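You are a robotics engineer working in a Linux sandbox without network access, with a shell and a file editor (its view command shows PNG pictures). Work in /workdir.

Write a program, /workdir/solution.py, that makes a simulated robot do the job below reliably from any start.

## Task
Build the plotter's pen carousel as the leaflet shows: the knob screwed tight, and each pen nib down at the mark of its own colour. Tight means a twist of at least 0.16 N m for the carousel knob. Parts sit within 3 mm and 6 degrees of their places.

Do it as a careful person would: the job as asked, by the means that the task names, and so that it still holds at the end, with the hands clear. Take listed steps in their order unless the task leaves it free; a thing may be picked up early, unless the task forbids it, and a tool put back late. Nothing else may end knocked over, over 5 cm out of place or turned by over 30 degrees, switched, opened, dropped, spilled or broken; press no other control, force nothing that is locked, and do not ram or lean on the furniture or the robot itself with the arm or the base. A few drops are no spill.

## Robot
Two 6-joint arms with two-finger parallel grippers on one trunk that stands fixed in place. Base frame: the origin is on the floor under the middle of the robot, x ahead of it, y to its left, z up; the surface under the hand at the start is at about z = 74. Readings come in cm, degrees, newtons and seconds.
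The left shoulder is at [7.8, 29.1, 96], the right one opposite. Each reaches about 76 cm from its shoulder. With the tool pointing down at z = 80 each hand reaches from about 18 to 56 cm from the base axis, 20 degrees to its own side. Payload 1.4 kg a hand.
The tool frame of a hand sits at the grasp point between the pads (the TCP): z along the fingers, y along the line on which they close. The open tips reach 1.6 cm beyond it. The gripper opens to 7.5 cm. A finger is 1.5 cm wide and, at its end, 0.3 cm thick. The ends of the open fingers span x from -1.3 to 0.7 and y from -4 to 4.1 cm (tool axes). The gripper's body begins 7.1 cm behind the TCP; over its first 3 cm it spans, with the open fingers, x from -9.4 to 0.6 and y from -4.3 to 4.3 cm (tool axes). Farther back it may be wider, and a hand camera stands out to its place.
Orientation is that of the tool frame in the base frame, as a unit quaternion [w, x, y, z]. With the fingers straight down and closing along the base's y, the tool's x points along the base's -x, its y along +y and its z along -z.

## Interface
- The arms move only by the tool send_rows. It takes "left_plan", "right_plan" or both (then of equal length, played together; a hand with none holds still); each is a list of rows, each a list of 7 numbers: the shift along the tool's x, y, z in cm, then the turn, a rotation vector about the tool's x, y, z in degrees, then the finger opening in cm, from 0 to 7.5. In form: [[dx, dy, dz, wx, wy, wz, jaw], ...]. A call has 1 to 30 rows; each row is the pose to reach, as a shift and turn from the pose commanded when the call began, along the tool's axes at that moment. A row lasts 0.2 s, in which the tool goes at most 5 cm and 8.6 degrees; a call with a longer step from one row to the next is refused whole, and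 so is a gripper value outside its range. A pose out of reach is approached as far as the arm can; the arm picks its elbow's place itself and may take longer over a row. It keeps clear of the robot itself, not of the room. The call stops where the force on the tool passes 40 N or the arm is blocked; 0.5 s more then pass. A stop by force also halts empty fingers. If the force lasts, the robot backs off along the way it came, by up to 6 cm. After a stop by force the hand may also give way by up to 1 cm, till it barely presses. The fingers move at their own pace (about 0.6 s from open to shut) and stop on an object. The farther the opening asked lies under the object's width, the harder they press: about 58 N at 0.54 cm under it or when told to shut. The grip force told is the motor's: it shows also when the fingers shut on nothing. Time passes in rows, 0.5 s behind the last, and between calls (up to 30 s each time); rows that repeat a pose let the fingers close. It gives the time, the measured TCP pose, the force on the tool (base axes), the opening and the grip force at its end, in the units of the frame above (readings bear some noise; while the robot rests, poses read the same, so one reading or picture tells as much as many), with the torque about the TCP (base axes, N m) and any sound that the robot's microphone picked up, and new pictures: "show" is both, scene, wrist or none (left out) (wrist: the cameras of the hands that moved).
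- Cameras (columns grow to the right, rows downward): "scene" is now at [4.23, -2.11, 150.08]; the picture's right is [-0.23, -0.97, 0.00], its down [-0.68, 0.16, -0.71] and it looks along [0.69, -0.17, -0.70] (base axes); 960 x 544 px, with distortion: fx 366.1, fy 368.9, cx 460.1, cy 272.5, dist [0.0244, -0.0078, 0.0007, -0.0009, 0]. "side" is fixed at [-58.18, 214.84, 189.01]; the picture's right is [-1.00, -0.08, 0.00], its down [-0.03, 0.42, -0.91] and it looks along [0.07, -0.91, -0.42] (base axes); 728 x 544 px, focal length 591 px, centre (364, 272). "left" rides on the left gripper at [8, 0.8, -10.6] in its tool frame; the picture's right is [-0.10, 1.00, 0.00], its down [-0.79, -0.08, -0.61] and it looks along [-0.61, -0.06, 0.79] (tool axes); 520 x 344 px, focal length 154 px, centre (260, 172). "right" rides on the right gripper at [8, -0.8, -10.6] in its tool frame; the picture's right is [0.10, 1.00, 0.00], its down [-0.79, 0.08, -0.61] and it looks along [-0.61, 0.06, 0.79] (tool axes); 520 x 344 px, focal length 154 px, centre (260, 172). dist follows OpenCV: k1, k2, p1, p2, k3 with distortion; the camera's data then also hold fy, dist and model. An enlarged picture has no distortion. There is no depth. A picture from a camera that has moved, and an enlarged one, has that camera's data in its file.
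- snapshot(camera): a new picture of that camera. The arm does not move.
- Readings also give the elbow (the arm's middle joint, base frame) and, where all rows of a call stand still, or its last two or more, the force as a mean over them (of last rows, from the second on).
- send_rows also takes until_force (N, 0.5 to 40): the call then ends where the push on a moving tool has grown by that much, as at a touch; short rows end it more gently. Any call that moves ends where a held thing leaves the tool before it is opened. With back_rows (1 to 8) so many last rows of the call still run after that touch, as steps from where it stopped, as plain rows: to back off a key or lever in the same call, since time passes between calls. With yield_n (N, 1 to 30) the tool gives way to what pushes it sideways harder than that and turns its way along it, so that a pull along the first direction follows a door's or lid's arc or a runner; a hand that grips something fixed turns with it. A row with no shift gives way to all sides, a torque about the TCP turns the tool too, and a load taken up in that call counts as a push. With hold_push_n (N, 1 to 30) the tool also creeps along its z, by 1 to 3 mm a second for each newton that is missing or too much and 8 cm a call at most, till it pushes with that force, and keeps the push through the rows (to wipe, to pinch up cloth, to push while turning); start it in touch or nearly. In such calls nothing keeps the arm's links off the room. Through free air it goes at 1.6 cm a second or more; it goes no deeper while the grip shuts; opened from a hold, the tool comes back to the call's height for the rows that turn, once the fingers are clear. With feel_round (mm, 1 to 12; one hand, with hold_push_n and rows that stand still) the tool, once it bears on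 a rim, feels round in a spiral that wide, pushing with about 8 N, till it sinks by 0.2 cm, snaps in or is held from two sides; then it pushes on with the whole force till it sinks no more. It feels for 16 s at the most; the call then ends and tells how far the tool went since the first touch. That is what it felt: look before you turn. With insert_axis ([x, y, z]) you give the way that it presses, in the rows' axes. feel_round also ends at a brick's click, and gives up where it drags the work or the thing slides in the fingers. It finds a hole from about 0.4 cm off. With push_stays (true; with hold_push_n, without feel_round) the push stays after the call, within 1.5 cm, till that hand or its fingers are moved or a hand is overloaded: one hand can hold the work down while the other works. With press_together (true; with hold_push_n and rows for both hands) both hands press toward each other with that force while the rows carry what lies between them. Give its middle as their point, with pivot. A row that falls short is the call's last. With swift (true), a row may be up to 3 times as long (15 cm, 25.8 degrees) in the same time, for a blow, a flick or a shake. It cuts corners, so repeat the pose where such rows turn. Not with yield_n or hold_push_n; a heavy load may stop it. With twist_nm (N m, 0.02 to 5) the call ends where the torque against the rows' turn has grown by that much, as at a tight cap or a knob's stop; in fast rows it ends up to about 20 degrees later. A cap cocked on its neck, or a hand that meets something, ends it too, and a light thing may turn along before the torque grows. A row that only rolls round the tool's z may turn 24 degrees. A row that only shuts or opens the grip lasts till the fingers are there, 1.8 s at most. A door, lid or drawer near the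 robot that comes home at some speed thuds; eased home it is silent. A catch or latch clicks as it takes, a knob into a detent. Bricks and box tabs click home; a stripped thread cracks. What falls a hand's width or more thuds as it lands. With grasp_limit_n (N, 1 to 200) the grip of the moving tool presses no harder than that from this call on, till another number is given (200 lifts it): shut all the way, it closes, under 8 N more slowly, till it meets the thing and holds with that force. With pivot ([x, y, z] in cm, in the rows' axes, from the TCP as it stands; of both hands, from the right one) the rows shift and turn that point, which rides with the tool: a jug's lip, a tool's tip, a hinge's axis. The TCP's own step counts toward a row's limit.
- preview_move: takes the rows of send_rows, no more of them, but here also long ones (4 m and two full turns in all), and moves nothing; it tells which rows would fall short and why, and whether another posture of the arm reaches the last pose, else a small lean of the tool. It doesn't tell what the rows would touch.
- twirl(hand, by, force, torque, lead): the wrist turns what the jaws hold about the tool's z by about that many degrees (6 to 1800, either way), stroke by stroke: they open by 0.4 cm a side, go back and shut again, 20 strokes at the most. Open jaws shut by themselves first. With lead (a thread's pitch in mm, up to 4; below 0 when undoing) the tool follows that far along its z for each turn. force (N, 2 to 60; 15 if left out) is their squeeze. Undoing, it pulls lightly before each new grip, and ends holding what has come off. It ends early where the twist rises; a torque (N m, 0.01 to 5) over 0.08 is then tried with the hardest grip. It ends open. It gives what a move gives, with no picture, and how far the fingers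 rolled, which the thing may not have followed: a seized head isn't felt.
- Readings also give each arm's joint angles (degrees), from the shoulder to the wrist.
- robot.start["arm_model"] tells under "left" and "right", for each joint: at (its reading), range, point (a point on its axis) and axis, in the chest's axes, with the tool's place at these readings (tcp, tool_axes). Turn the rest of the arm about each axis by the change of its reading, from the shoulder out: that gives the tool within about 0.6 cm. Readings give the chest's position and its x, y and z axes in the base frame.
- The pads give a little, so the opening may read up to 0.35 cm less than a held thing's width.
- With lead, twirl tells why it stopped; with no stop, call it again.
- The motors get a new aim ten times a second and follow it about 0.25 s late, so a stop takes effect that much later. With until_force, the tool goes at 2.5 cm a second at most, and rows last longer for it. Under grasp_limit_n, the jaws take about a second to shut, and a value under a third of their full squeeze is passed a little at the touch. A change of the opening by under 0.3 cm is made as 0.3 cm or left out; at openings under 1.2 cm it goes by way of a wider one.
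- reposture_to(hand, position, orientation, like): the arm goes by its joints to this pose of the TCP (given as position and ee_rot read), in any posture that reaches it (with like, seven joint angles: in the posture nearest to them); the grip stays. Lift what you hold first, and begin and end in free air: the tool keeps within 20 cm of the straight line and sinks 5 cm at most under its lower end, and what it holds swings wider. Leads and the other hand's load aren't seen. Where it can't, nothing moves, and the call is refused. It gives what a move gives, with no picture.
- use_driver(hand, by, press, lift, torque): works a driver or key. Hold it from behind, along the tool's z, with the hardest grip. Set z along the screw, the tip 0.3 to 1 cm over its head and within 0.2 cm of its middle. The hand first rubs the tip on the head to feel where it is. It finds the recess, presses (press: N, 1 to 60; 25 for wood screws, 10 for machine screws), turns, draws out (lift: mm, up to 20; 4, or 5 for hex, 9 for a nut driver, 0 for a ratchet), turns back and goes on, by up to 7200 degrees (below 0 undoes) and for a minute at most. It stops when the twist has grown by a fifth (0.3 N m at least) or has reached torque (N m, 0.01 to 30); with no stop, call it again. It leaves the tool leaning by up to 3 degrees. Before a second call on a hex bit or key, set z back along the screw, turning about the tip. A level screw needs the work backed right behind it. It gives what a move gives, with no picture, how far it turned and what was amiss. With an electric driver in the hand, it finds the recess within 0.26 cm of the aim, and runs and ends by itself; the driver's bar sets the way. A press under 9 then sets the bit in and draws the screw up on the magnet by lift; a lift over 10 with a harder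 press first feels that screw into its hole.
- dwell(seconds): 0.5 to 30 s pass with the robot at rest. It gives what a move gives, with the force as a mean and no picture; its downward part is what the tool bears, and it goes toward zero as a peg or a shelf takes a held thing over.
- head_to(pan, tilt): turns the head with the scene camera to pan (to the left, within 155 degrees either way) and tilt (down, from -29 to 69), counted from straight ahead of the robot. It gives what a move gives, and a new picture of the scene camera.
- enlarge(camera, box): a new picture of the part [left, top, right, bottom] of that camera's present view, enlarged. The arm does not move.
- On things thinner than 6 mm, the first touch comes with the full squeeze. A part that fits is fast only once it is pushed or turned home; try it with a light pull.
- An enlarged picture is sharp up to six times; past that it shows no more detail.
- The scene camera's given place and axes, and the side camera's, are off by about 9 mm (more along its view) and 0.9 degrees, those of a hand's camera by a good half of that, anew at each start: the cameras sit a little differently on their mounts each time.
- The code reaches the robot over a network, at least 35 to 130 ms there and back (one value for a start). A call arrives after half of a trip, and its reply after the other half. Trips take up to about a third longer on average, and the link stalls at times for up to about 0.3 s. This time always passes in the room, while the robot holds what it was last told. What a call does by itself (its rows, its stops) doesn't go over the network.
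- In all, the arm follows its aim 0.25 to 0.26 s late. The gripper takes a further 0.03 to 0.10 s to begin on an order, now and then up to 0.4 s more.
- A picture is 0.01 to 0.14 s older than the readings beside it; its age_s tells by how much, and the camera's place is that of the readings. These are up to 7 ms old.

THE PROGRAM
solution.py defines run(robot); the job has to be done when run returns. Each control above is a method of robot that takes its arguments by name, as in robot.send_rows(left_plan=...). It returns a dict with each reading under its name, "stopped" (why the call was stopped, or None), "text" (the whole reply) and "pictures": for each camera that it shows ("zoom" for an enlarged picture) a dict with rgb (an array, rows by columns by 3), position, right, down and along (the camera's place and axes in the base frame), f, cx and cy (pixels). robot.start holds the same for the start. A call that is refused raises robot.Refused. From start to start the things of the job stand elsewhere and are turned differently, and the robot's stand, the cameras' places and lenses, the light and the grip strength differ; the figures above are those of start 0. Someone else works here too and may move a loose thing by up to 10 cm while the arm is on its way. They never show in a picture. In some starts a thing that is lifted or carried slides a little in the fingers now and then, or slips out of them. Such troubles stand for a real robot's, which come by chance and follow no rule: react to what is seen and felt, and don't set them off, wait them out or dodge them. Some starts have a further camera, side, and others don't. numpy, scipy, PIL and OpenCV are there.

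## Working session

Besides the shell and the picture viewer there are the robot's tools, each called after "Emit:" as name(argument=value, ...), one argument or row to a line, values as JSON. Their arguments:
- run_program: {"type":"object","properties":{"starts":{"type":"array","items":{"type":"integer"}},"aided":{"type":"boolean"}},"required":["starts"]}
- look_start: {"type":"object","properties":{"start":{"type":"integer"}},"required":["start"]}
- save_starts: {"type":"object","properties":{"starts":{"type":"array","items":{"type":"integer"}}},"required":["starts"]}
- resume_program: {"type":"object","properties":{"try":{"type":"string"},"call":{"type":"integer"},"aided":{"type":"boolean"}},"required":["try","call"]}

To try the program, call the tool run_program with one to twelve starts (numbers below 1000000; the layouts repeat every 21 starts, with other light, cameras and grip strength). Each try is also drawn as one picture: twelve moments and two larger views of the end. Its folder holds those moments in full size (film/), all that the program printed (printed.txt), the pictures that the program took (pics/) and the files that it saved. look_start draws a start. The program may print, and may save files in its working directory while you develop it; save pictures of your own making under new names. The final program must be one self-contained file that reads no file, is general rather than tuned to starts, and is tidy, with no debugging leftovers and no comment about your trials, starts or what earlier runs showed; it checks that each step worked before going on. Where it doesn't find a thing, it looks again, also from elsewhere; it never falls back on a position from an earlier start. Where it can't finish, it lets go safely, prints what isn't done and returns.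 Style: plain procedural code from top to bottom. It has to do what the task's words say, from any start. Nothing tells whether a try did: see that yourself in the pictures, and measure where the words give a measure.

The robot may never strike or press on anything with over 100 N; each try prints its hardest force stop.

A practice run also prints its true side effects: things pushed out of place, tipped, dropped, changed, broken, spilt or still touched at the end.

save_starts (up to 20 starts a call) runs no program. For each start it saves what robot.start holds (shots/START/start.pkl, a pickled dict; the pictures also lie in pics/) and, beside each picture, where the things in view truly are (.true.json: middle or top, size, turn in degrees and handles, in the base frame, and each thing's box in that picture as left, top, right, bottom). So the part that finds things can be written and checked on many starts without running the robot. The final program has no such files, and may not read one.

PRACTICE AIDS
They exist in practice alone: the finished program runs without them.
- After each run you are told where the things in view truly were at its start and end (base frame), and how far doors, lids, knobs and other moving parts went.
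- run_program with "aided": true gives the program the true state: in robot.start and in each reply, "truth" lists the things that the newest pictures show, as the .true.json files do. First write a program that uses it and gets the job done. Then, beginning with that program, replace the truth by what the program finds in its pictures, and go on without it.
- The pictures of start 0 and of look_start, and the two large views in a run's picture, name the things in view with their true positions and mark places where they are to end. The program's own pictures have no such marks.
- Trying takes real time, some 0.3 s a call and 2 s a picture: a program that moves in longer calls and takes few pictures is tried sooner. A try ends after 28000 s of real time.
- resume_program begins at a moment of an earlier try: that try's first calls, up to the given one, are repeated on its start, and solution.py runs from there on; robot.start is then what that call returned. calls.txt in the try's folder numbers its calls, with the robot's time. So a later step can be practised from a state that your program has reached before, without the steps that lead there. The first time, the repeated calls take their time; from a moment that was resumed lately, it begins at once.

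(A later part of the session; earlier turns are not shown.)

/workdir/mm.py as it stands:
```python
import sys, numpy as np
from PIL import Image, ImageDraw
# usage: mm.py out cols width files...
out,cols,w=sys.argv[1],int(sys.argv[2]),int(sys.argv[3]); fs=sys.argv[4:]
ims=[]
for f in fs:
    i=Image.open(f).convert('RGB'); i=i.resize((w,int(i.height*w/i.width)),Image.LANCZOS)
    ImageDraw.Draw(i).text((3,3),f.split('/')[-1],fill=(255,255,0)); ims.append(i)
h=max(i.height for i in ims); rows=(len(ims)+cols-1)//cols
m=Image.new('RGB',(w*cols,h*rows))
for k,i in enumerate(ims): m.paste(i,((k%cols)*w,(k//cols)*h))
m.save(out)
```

Emit:
run_program(
  starts=[1,3,7,11,13,16],
  aided=true,
)

```text
start 1: the program ran to its end; ended at 36 s after 29 calls; force stops 0; side effects: none; picture: runs/007_start1/film.png
truly, at the start (base frame, cm): carousel base middle [53.1, -7.4, 77.6], turned -102.0 degrees; spacer tube middle [63.8, -33.6, 76.2], turned 115.0 degrees; guide disc middle [59.3, 25.0, 75.7], turned 107.0 degrees; black carousel pen middle [48.1, 16.8, 79.2], turned -94.0 degrees; red carousel pen middle [48.3, -34.8, 79.2], turned -85.0 degrees; orange carousel pen middle [49.0, -43.5, 79.2], turned -85.0 degrees; yellow carousel pen middle [48.8, 25.6, 79.2], turned -94.0 degrees; green carousel pen middle [47.7, 12.4, 79.2], turned -94.0 degrees; blue carousel pen middle [47.9, -30.4, 79.2], turned -85.0 degrees; purple carousel pen middle [48.4, 21.2, 79.2], turned -94.0 degrees; pink carousel pen middle [48.6, -39.2, 79.2], turned -85.0 degrees; carousel knob middle [55.3, -49.9, 75.2], turned 55.0 degrees; carousel disc board middle [54.6, 18.5, 76.6], turned -94.0 degrees; carousel knob board middle [54.8, -36.4, 76.6], turned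 -85.0 degrees; small yellow t-shirt middle [34.6, 50.8, 77.5], its own corners (two of the hem, then the upper outer ends) [[26.9, 50.1, 74.5], [34.1, 51.1, 74.5], [39.7, 40.7, 74.5], [29.2, 58.3, 74.5]], the middle of its top edge [43.1, 48.4, 74.9], 21% lying open; shirt tote middle [45.2, 49.5, 77.0], turned -90.0 degrees
truly, at the end (base frame, cm): carousel base middle [53.1, -7.4, 77.6], turned -102.0 degrees; spacer tube middle [63.8, -33.6, 76.2], turned 115.0 degrees; guide disc middle [59.3, 25.0, 75.7], turned 107.0 degrees; black carousel pen middle [48.1, 16.8, 79.2], turned -94.0 degrees; red carousel pen middle [48.3, -34.8, 79.2], turned -85.0 degrees; orange carousel pen middle [49.0, -43.5, 79.2], turned -85.0 degrees; yellow carousel pen middle [48.8, 25.6, 79.2], turned -94.0 degrees; green carousel pen middle [47.7, 12.4, 79.2], turned -94.0 degrees; blue carousel pen middle [47.9, -30.4, 79.2], turned -85.0 degrees; purple carousel pen middle [48.4, 21.2, 79.2], turned -94.0 degrees; pink carousel pen middle [48.6, -39.2, 79.2], turned -85.0 degrees; carousel knob middle [55.3, -49.9, 75.2], turned 55.0 degrees; small yellow t-shirt middle [34.6, 50.8, 77.5], its own corners (two of the hem, then the upper outer ends) [[26.9, 50.1, 74.5], [34.1, 51.1, 74.5], [39.7, 40.7, 74.5], [29.2, 58.3, 74.5]], the middle of its top edge [43.1, 48.4, 74.9], 21% lying open; shirt tote middle [45.2, 49.5, 77.0], turned -90.0 degrees; small green t-shirt middle [55.6, 50.3, 77.6], its own corners (two of the hem, then the upper outer ends) [[53.8, 49.4, 76.5], [55.9, 48.8, 74.5], [57.5, 56.3, 74.5], [58.0, 39.8, 75.2]], the middle of its top edge [61.8, 49.9, 74.5], 20% lying open; carousel knob board middle [54.8, -36.4, 76.6], turned -85.0 degrees

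start 3: the program ran to its end; ended at 35 s after 29 calls; force stops 0; side effects: none; picture: runs/007_start3/film.png
truly, at the start (base frame, cm): carousel base middle [52.8, -20.5, 77.6], turned -79.0 degrees; spacer tube middle [55.7, -38.9, 76.2], turned -16.0 degrees; guide disc middle [59.5, 4.0, 75.7], turned -56.0 degrees; black carousel pen middle [46.7, 5.7, 79.2], turned -82.0 degrees; red carousel pen middle [46.3, -44.9, 79.2], turned -91.0 degrees; orange carousel pen middle [46.1, -53.7, 79.2], turned -91.0 degrees; yellow carousel pen middle [45.5, 14.4, 79.2], turned -82.0 degrees; green carousel pen middle [47.3, 1.3, 79.2], turned -82.0 degrees; blue carousel pen middle [46.3, -40.5, 79.2], turned -91.0 degrees; purple carousel pen middle [46.1, 10.0, 79.2], turned -82.0 degrees; pink carousel pen middle [46.2, -49.3, 79.2], turned -91.0 degrees; carousel knob middle [63.3, -58.3, 75.4], turned 84.0 degrees; carousel disc board middle [52.7, 8.7, 76.6], turned -82.0 degrees; carousel knob board middle [52.6, -47.2, 76.6], turned -91.0 degrees; small yellow t-shirt middle [34.7, 40.8, 77.5], its own corners (two of the hem, then the upper outer ends) [[26.9, 40.1, 74.5], [34.1, 41.1, 74.5], [39.7, 30.7, 74.5], [29.3, 48.3, 74.5]], the middle of its top edge [43.2, 38.4, 74.9], 21% lying open; shirt tote middle [45.2, 39.5, 77.0], turned -90.0 degrees
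truly, at the end (base frame, cm): carousel base middle [52.8, -20.5, 77.6], turned -79.0 degrees; spacer tube middle [55.7, -38.9, 76.2], turned -16.0 degrees; guide disc middle [59.5, 4.0, 75.7], turned -56.0 degrees; black carousel pen middle [46.7, 5.7, 79.2], turned -82.0 degrees; red carousel pen middle [46.3, -44.9, 79.2], turned -91.0 degrees; orange carousel pen middle [46.1, -53.7, 79.2], turned -91.0 degrees; yellow carousel pen middle [45.5, 14.4, 79.2], turned -82.0 degrees; green carousel pen middle [47.3, 1.3, 79.2], turned -82.0 degrees; blue carousel pen middle [46.3, -40.5, 79.2], turned -91.0 degrees; purple carousel pen middle [46.1, 10.0, 79.2], turned -82.0 degrees; pink carousel pen middle [46.2, -49.3, 79.2], turned -91.0 degrees; carousel knob middle [63.3, -58.3, 75.4], turned 84.0 degrees; small yellow t-shirt middle [34.7, 40.8, 77.5], its own corners (two of the hem, then the upper outer ends) [[26.9, 40.1, 74.5], [34.1, 41.1, 74.5], [39.7, 30.7, 74.5], [29.3, 48.3, 74.5]], the middle of its top edge [43.2, 38.4, 74.9], 21% lying open; carousel knob board middle [52.6, -47.2, 76.6], turned -91.0 degrees; shirt tote middle [45.2, 39.5, 77.0], turned -90.0 degrees

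start 7: the program ran to its end; ended at 36 s after 29 calls; force stops 0; side effects: none; picture: runs/007_start7/film.png
truly, at the start (base frame, cm): carousel base middle [52.8, -22.6, 77.6], turned -73.0 degrees; spacer tube middle [58.0, -41.4, 76.2], turned 143.0 degrees; guide disc middle [58.8, 18.3, 75.7], turned 2.0 degrees; black carousel pen middle [48.6, 5.8, 79.2], turned -85.0 degrees; red carousel pen middle [47.1, -48.1, 79.2], turned -85.0 degrees; orange carousel pen middle [47.9, -56.9, 79.2], turned -85.0 degrees; yellow carousel pen middle [47.8, 14.6, 79.2], turned -85.0 degrees; green carousel pen middle [49.0, 1.5, 79.2], turned -85.0 degrees; blue carousel pen middle [46.7, -43.7, 79.2], turned -85.0 degrees; purple carousel pen middle [48.2, 10.2, 79.2], turned -85.0 degrees; pink carousel pen middle [47.5, -52.5, 79.2], turned -85.0 degrees; carousel knob middle [61.8, -53.1, 76.0], turned 80.0 degrees; carousel disc board middle [54.8, 8.6, 76.6], turned -85.0 degrees; carousel knob board middle [53.6, -49.7, 76.6], turned -85.0 degrees; small yellow t-shirt middle [34.7, 40.8, 77.5], its own corners (two of the hem, then the upper outer ends) [[26.9, 40.1, 74.5], [34.1, 41.1, 74.5], [39.7, 30.7, 74.5], [29.3, 48.3, 74.5]], the middle of its top edge [43.2, 38.4, 74.9], 21% lying open; shirt tote middle [45.2, 39.5, 77.0], turned -90.0 degrees
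truly, at the end (base frame, cm): carousel base middle [52.8, -22.6, 77.6], turned -73.0 degrees; spacer tube middle [58.0, -41.4, 76.2], turned 143.0 degrees; guide disc middle [58.8, 18.3, 75.7], turned 2.0 degrees; black carousel pen middle [48.6, 5.8, 79.2], turned -85.0 degrees; red carousel pen middle [47.1, -48.1, 79.2], turned -85.0 degrees; orange carousel pen middle [47.9, -56.9, 79.2], turned -85.0 degrees; yellow carousel pen middle [47.8, 14.6, 79.2], turned -85.0 degrees; green carousel pen middle [49.0, 1.5, 79.2], turned -85.0 degrees; blue carousel pen middle [46.7, -43.7, 79.2], turned -85.0 degrees; purple carousel pen middle [48.2, 10.2, 79.2], turned -85.0 degrees; pink carousel pen middle [47.5, -52.5, 79.2], turned -85.0 degrees; carousel knob middle [61.8, -53.1, 76.0], turned 80.0 degrees; small yellow t-shirt middle [34.7, 40.8, 77.5], its own corners (two of the hem, then the upper outer ends) [[26.9, 40.1, 74.5], [34.1, 41.1, 74.5], [39.7, 30.7, 74.5], [29.3, 48.3, 74.5]], the middle of its top edge [43.2, 38.4, 74.9], 21% lying open; carousel knob board middle [53.6, -49.7, 76.6], turned -85.0 degrees; shirt tote middle [45.2, 39.5, 77.0], turned -90.0 degrees

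start 11: the program ran to its end; ended at 35 s after 29 calls; force stops 0; side effects: none; picture: runs/007_start11/film.png
truly, at the start (base frame, cm): carousel base middle [52.7, -13.3, 77.6], turned -86.0 degrees; spacer tube middle [54.4, -53.2, 75.9], turned -22.0 degrees; guide disc middle [63.1, 22.7, 75.7], turned -67.0 degrees; black carousel pen middle [49.0, 12.9, 79.2], turned -88.0 degrees; red carousel pen middle [46.5, -39.5, 79.2], turned -93.0 degrees; orange carousel pen middle [46.1, -48.3, 79.2], turned -93.0 degrees; yellow carousel pen middle [48.7, 21.7, 79.2], turned -88.0 degrees; green carousel pen middle [49.1, 8.5, 79.2], turned -88.0 degrees; blue carousel pen middle [46.7, -35.1, 79.2], turned -93.0 degrees; purple carousel pen middle [48.8, 17.3, 79.2], turned -88.0 degrees; pink carousel pen middle [46.3, -43.9, 79.2], turned -93.0 degrees; carousel knob middle [64.9, -44.9, 75.5], turned -94.0 degrees; carousel disc board middle [55.3, 15.3, 76.6], turned -88.0 degrees; carousel knob board middle [52.8, -42.0, 76.6], turned -93.0 degrees; small yellow t-shirt middle [34.7, 45.8, 77.5], its own corners (two of the hem, then the upper outer ends) [[26.9, 45.1, 74.5], [34.1, 46.1, 74.5], [39.7, 35.7, 74.5], [29.3, 53.3, 74.5]], the middle of its top edge [43.2, 43.4, 74.9], 21% lying open; shirt tote middle [45.2, 44.5, 77.0], turned -90.0 degrees
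truly, at the end (base frame, cm): carousel base middle [52.7, -13.3, 77.6], turned -86.0 degrees; spacer tube middle [54.4, -53.2, 75.9], turned -22.0 degrees; guide disc middle [63.1, 22.7, 75.7], turned -67.0 degrees; black carousel pen middle [49.0, 12.9, 79.2], turned -88.0 degrees; red carousel pen middle [46.5, -39.5, 79.2], turned -93.0 degrees; orange carousel pen middle [46.1, -48.3, 79.2], turned -93.0 degrees; yellow carousel pen middle [48.7, 21.7, 79.2], turned -88.0 degrees; green carousel pen middle [49.1, 8.5, 79.2], turned -88.0 degrees; blue carousel pen middle [46.7, -35.1, 79.2], turned -93.0 degrees; purple carousel pen middle [48.8, 17.3, 79.2], turned -88.0 degrees; pink carousel pen middle [46.3, -43.9, 79.2], turned -93.0 degrees; carousel knob middle [64.9, -44.9, 75.5], turned -94.0 degrees; small yellow t-shirt middle [34.7, 45.8, 77.5], its own corners (two of the hem, then the upper outer ends) [[26.9, 45.1, 74.5], [34.1, 46.1, 74.5], [39.7, 35.7, 74.5], [29.3, 53.3, 74.5]], the middle of its top edge [43.2, 43.4, 74.9], 21% lying open; shirt tote middle [45.2, 44.5, 77.0], turned -90.0 degrees; carousel knob board middle [52.8, -42.0, 76.6], turned -93.0 degrees; small green t-shirt middle [55.6, 45.2, 77.6], its own corners (two of the hem, then the upper outer ends) [[53.8, 44.4, 76.5], [55.9, 43.8, 74.5], [57.5, 51.3, 74.5], [58.0, 34.8, 75.2]], the middle of its top edge [61.8, 44.9, 74.5], 20% lying open

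start 13: the program ran to its end; ended at 35 s after 29 calls; force stops 0; side effects: none; picture: runs/007_start13/film.png
truly, at the start (base frame, cm): carousel base middle [56.7, -16.3, 77.6], turned -95.0 degrees; spacer tube middle [68.3, -52.9, 75.8], turned 73.0 degrees; guide disc middle [67.5, 7.5, 75.7], turned 15.0 degrees; black carousel pen middle [52.0, 10.8, 79.2], turned -90.0 degrees; red carousel pen middle [52.6, -39.7, 79.2], turned -91.0 degrees; orange carousel pen middle [52.5, -48.5, 79.2], turned -91.0 degrees; yellow carousel pen middle [52.0, 19.6, 79.2], turned -90.0 degrees; green carousel pen middle [52.0, 6.4, 79.2], turned -90.0 degrees; blue carousel pen middle [52.7, -35.3, 79.2], turned -91.0 degrees; purple carousel pen middle [52.0, 15.2, 79.2], turned -90.0 degrees; pink carousel pen middle [52.6, -44.1, 79.2], turned -91.0 degrees; carousel knob middle [58.6, -53.8, 75.2], turned -172.0 degrees; carousel knob board middle [59.0, -42.0, 76.6], turned -91.0 degrees; carousel disc board middle [58.4, 13.0, 76.6], turned -90.0 degrees; small yellow t-shirt middle [39.7, 45.8, 77.5], its own corners (two of the hem, then the upper outer ends) [[31.9, 45.1, 74.5], [39.1, 46.1, 74.5], [44.7, 35.7, 74.5], [34.3, 53.3, 74.5]], the middle of its top edge [48.2, 43.4, 74.9], 21% lying open
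truly, at the end (base frame, cm): carousel base middle [56.7, -16.3, 77.6], turned -95.0 degrees; spacer tube middle [68.3, -52.9, 75.8], turned 73.0 degrees; guide disc middle [67.5, 7.5, 75.7], turned 15.0 degrees; black carousel pen middle [52.0, 10.8, 79.2], turned -90.0 degrees; red carousel pen middle [52.6, -39.7, 79.2], turned -91.0 degrees; orange carousel pen middle [52.5, -48.5, 79.2], turned -91.0 degrees; yellow carousel pen middle [52.0, 19.6, 79.2], turned -90.0 degrees; green carousel pen middle [52.0, 6.4, 79.2], turned -90.0 degrees; blue carousel pen middle [52.7, -35.3, 79.2], turned -91.0 degrees; purple carousel pen middle [52.0, 15.2, 79.2], turned -90.0 degrees; pink carousel pen middle [52.6, -44.1, 79.2], turned -91.0 degrees; carousel knob middle [58.6, -53.8, 75.2], turned -172.0 degrees; small yellow t-shirt middle [39.7, 45.8, 77.5], its own corners (two of the hem, then the upper outer ends) [[31.9, 45.1, 74.5], [39.1, 46.1, 74.5], [44.7, 35.7, 74.5], [34.3, 53.3, 74.5]], the middle of its top edge [48.2, 43.4, 74.9], 21% lying open; shirt tote middle [50.2, 44.5, 77.0], turned -90.0 degrees

start 16: the program ran to its end; ended at 36 s after 29 calls; force stops 0; side effects: none; picture: runs/007_start16/film.png
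truly, at the start (base frame, cm): carousel base middle [57.1, -14.3, 77.6], turned -55.0 degrees; spacer tube middle [68.8, -38.1, 76.0], turned 159.0 degrees; guide disc middle [68.5, 24.3, 75.6], turned 175.0 degrees; black carousel pen middle [52.4, 17.5, 79.2], turned -81.0 degrees; red carousel pen middle [51.9, -37.3, 79.2], turned -80.0 degrees; orange carousel pen middle [53.3, -46.0, 79.2], turned -80.0 degrees; yellow carousel pen middle [51.0, 26.2, 79.2], turned -81.0 degrees; green carousel pen middle [53.1, 13.1, 79.2], turned -81.0 degrees; blue carousel pen middle [51.1, -33.0, 79.2], turned -80.0 degrees; purple carousel pen middle [51.7, 21.8, 79.2], turned -81.0 degrees; pink carousel pen middle [52.6, -41.6, 79.2], turned -80.0 degrees; carousel knob middle [65.8, -44.4, 76.0], turned -5.0 degrees; carousel disc board middle [58.4, 20.6, 76.6], turned -81.0 degrees; small yellow t-shirt middle [39.7, 50.8, 77.5], its own corners (two of the hem, then the upper outer ends) [[31.9, 50.1, 74.5], [39.1, 51.1, 74.5], [44.8, 40.7, 74.5], [34.3, 58.3, 74.5]], the middle of its top edge [48.2, 48.4, 74.9], 21% lying open; shirt tote middle [50.2, 49.5, 77.0], turned -90.0 degrees; small green t-shirt middle [60.6, 50.2, 77.6], its own corners (two of the hem, then the upper outer ends) [[58.8, 49.4, 76.5], [60.9, 48.8, 74.5], [62.5, 56.3, 74.5], [63.0, 39.8, 75.2]], the middle of its top edge [66.8, 49.9, 74.5], 20% lying open
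truly, at the end (base frame, cm): carousel base middle [57.1, -14.3, 77.6], turned -55.0 degrees; spacer tube middle [68.8, -38.1, 76.0], turned 159.0 degrees; guide disc middle [68.5, 24.3, 75.6], turned 175.0 degrees; black carousel pen middle [52.4, 17.5, 79.2], turned -81.0 degrees; red carousel pen middle [51.9, -37.3, 79.2], turned -80.0 degrees; orange carousel pen middle [53.3, -46.0, 79.2], turned -80.0 degrees; yellow carousel pen middle [51.0, 26.2, 79.2], turned -81.0 degrees; green carousel pen middle [53.1, 13.1, 79.2], turned -81.0 degrees; blue carousel pen middle [51.1, -33.0, 79.2], turned -80.0 degrees; purple carousel pen middle [51.7, 21.8, 79.2], turned -81.0 degrees; pink carousel pen middle [52.6, -41.6, 79.2], turned -80.0 degrees; carousel knob middle [65.8, -44.4, 76.0], turned -5.0 degrees; small yellow t-shirt middle [39.7, 50.8, 77.5], its own corners (two of the hem, then the upper outer ends) [[31.9, 50.1, 74.5], [39.1, 51.1, 74.5], [44.8, 40.7, 74.5], [34.3, 58.3, 74.5]], the middle of its top edge [48.2, 48.4, 74.9], 21% lying open; shirt tote middle [50.2, 49.5, 77.0], turned -90.0 degrees
```

```bash
cd /workdir; ls runs; python3 mm.py pics/a.png 2 860 runs/*start3/over.png runs/*start7/over.png runs/*start13/over.png runs/*start16/over.png
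```

```text
002_start0
003_start0
004_start0
005_start0
006_start4
007_start1
007_start11
007_start13
007_start16
007_start3
007_start7
```

View /workdir/pics/a.png

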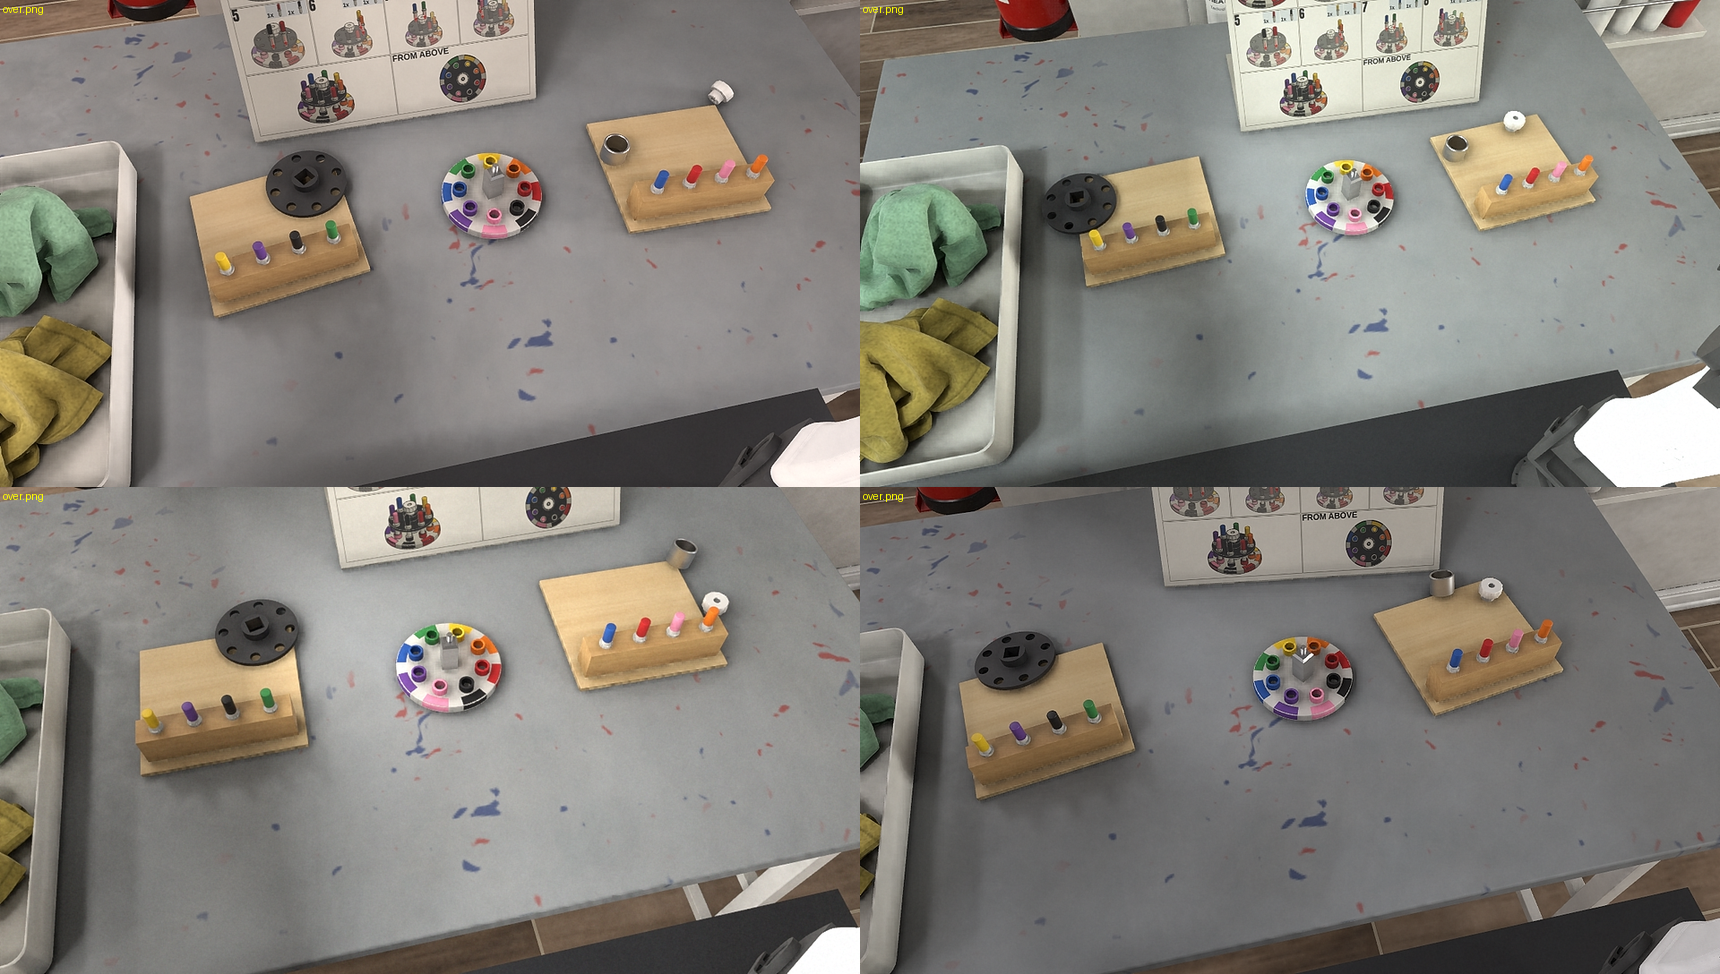

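```bash
cd /workdir && ls -la && cat devlib.py && cat kin.py
```

```text
total 108
drwxr-xr-x  6 agent agent 4096 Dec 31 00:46 .
drwxr-xr-x 22 root  root  4096 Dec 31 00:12 ..
-rw-r--r--  1 agent agent  892 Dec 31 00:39 camcorr.pkl
-rw-r--r--  1 agent agent 3246 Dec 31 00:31 devlib.py
-rw-r--r--  1 agent agent 1443 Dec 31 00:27 e1.py
-rw-r--r--  1 agent agent 1483 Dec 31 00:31 e2.py
-rw-r--r--  1 agent agent 1022 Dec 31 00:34 e3.py
-rw-r--r--  1 agent agent  743 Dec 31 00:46 e4.py
-rw-r--r--  1 agent agent 4604 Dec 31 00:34 eng.py
-rw-r--r--  1 agent agent 2424 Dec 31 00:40 feas.py
-rw-r--r--  1 agent agent  440 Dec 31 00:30 find_or.py
-rw-r--r--  1 agent agent 3272 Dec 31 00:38 fitbase.py
-rw-r--r--  1 agent agent 3794 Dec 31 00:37 fitparts.py
-rw-r--r--  1 agent agent 2350 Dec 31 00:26 kin.py
-rw-r--r--  1 agent agent  532 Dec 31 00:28 mm.py
-rw-r--r--  1 agent agent  283 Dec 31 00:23 mont.py
drwxr-xr-x  2 agent agent 4096 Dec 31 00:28 pics
-rw-r--r--  1 agent agent  809 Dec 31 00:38 post.py
-rw-r--r--  1 agent agent  811 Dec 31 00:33 prof.py
-rw-r--r--  1 agent agent  765 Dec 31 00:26 reach.py
drwxr-xr-x 13 agent agent 4096 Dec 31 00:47 runs
drwxr-xr-x 22 agent agent 4096 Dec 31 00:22 shots
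-rw-r--r--  1 agent agent 3989 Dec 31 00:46 solution.py
drwxr-xr-x  3 agent agent 4096 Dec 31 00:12 start0
-rw-r--r--  1 agent agent  595 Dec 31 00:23 tab.py
import numpy as np, pickle, cv2
from PIL import Image
from scipy.spatial.transform import Rotation as Rot
np.set_printoptions(precision=2,suppress=True,linewidth=200)
def Rz(a): return Rot.from_euler('z',a,degrees=True).as_matrix()
def Ry(a): return Rot.from_euler('y',a,degrees=True).as_matrix()
def Rx(a): return Rot.from_euler('x',a,degrees=True).as_matrix()
def tool(psi,phi,lean=0): return Rz(psi)@Rx(lean)@Ry(180-phi)
def rv(R): return Rot.from_matrix(R).as_rotvec(degrees=True)
def rm(v): return Rot.from_rotvec(v,degrees=True).as_matrix()
S={}
def say(*a):
    print(*a,file=open('log.txt','a'))
LOG=[]
def note(r,tag=''):
    S.setdefault('last',{}).update(r)
    LOG.append((tag,{k:v for k,v in S['last'].items() if k not in('pictures','text')}))
    return r
def pose(h):
    r=S['last']; q=r[h+'_ee_rot']
    return np.array(r[h+'_position']),Rot.from_quat([*q[1:],q[0]]).as_matrix()
def init(robot):
    S['robot']=robot; note(robot.start,'start')
    for h in('left','right'):
        S[h]=pose(h); S[h+'jaw']=7.5
def truth(name):
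    for tag,r in LOG[::-1]:
        for t in r.get('truth',[]) or []:
            if name in t['name'] and ('board' in name or 'board' not in t['name']): return t
def go(h,p=None,R=None,jaw=None,speed=3,turn=7,hold=1,**kw):
    p0,R0=S[h]
    p=p0 if p is None else np.array(p,float); R=R0 if R is None else R
    jaw=S[h+'jaw'] if jaw is None else jaw
    d=R0.T@(p-p0); w=rv(R0.T@R)
    n=int(max(1,np.ceil(np.linalg.norm(d)/speed),np.ceil(np.linalg.norm(w)/turn)))
    n=min(n,30-hold)
    rows=[[*(d*min(i,n)/n),*(w*min(i,n)/n),jaw] for i in range(1,n+1+hold)]
    rows=[[float(x) for x in r] for r in rows]
    r=note(S['robot'].send_rows(**{h+'_plan':rows},**kw),'go')
    S[h]=(p,R); S[h+'jaw']=jaw
    pm,Rm=pose(h)
    say(f"{r['clock']:.1f} {h[0]} cmd",p,'err',pm-p,'rot',rv(Rm@R.T),'F',r[h+'_wrist_force'],'T',r[h+'_wrist_torque'],'jaw',r[h+'_opening'],r[h+'_gripper_force'],r['stopped'] or '')
    if r['stopped']: S[h]=(pm,Rm); say(r['text'][:400])
    return r
def project(c,P):
    d=np.asarray(P,float)-c['position']
    x,y=d@c['right']/(d@c['along']),d@c['down']/(d@c['along'])
    if 'dist' in c:
        k1,k2,p1,p2,k3=c['dist']; r2=x*x+y*y; g=1+k1*r2+k2*r2*r2
        x,y=x*g+2*p1*x*y+p2*(r2+2*x*x),y*g+p1*(r2+2*y*y)+2*p2*x*y
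    return np.stack([c['cx']+c['f']*x,c['cy']+c.get('fy',c['f'])*y],-1)
PICS={}
def say(*a):
    print(*a,file=open('log.txt','a'))
def keep(name,c):
    PICS[name]=dict(c,state=LOG[-1][1]); Image.fromarray(c['rgb']).save(name+'.png'); return c
def snap(cam,name):
    r=note(S['robot'].snapshot(camera=cam),'snap'); S['cam'+cam]=r['pictures'][cam]
    return keep(name,r['pictures'][cam])
def zoom(cam,box,name):
    r=note(S['robot'].enlarge(camera=cam,box=[int(round(b)) for b in box]),'zoom')
    return keep(name,r['pictures']['zoom'])
def zoomat(cam,P,k,name):
    c=S['cam'+cam]; u,v=project(c,P); H,W=c['rgb'].shape[:2]
    u=np.clip(u,W/k/2,W-W/k/2); v=np.clip(v,H/k/2,H-H/k/2)
    return zoom(cam,[u-W/k/2,v-H/k/2,u+W/k/2,v+H/k/2],name)
def head(pan,tilt):
    r=note(S['robot'].head_to(pan=pan,tilt=tilt),'head'); S['camscene']=r['pictures']['scene']; return r['pictures']['scene']
def done():
    pickle.dump((LOG,PICS),open('log.pkl','wb'))
import numpy as np, pickle
from scipy.spatial.transform import Rotation as Rot
def rotv(v): return Rot.from_rotvec(v).as_matrix()
def fk(m,q):
    R=np.eye(3); t=np.zeros(3)
    for i in range(7):
        a=np.array(m['axis'][i]); 
        if not a.any(): continue
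        a=a/np.linalg.norm(a); p=np.array(m['point'][i])
        r=rotv(a*np.radians(q[i]-m['at'][i]))
        t=t+R@(p-r@p); R=R@r
    return R@np.array(m['tcp'])+t, R@np.array(m['tool_axes']).T
if __name__=='__main__':
    np.set_printoptions(precision=3,suppress=True)
    for s in (0,5,16):
      d=pickle.load(open(f'shots/{s}/start.pkl','rb'))
      for h in ('left','right'):
        m=d['arm_model'][h]
        q=[0,0,0,0,0,90,0]
        R=np.eye(3); t=np.zeros(3)
        print(s,h, m['at'], m['range'])
        for i in range(7):
            a=np.array(m['axis'][i]); 
            if not a.any(): continue
            p=np.array(m['point'][i])
            print('   ',i,R@p+t,R@a)
            r=rotv(a*np.radians(q[i]-m['at'][i]))
            t=t+R@(p-r@p); R=R@r
        print(*fk(m,q))

def Rz(a):
    c,s=np.cos(np.radians(a)),np.sin(np.radians(a)); return np.array([[c,-s,0],[s,c,0],[0,0,1.]])
def Ry(a):
    c,s=np.cos(np.radians(a)),np.sin(np.radians(a)); return np.array([[c,0,s],[0,1,0],[-s,0,c]])
def Rx(a):
    c,s=np.cos(np.radians(a)),np.sin(np.radians(a)); return np.array([[1,0,0],[0,c,-s],[0,s,c]])
def tool(psi,phi,lean=0):
    return Rz(psi)@Rx(lean)@Ry(180-phi)
def ik(hand,p,R):
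    sh=np.array([6,30. if hand=='left' else -30.,96])
    w=p-R@np.array([4.4,0,16.63])-sh
    yaw=np.degrees(np.arctan2(w[1],w[0]))
    L=Rz(-yaw)@R
    pitch=np.degrees(np.arctan2(L[0,2],L[2,2]))%360
    M=Ry(-pitch)@L
    j5=np.degrees(np.arctan2(-M[1,2],M[2,2]))
    N=Rx(-j5)@M
    j6=np.degrees(np.arctan2(N[1,0],N[0,0]))
    r=np.hypot(w[0],w[1])-2-7.4*np.sin(np.radians(pitch)); z=w[2]-7.4*np.cos(np.radians(pitch))
    d=np.hypot(r,z); a,b=26.4,25.22
    c=(d*d-a*a-b*b)/(2*a*b)
    e=np.degrees(np.arccos(np.clip(c,-1,1)))
    j2=np.degrees(np.arctan2(r,z)-np.arctan2(b*np.sin(np.radians(e)),a+b*np.cos(np.radians(e))))
    j3=e+13.76
    j4=pitch-j2-j3
    return np.array([yaw,j2,j3,j4,j5,j6]), a+b-d
def ok(hand,p,R,m=3,ms=0.7):
    q,slack=ik(hand,p,R)
    return slack>ms and q[2]<175-m and abs(q[3])<88-m and abs(q[4])<88-m and abs(q[5])<118-m and -88<q[1]<118
```

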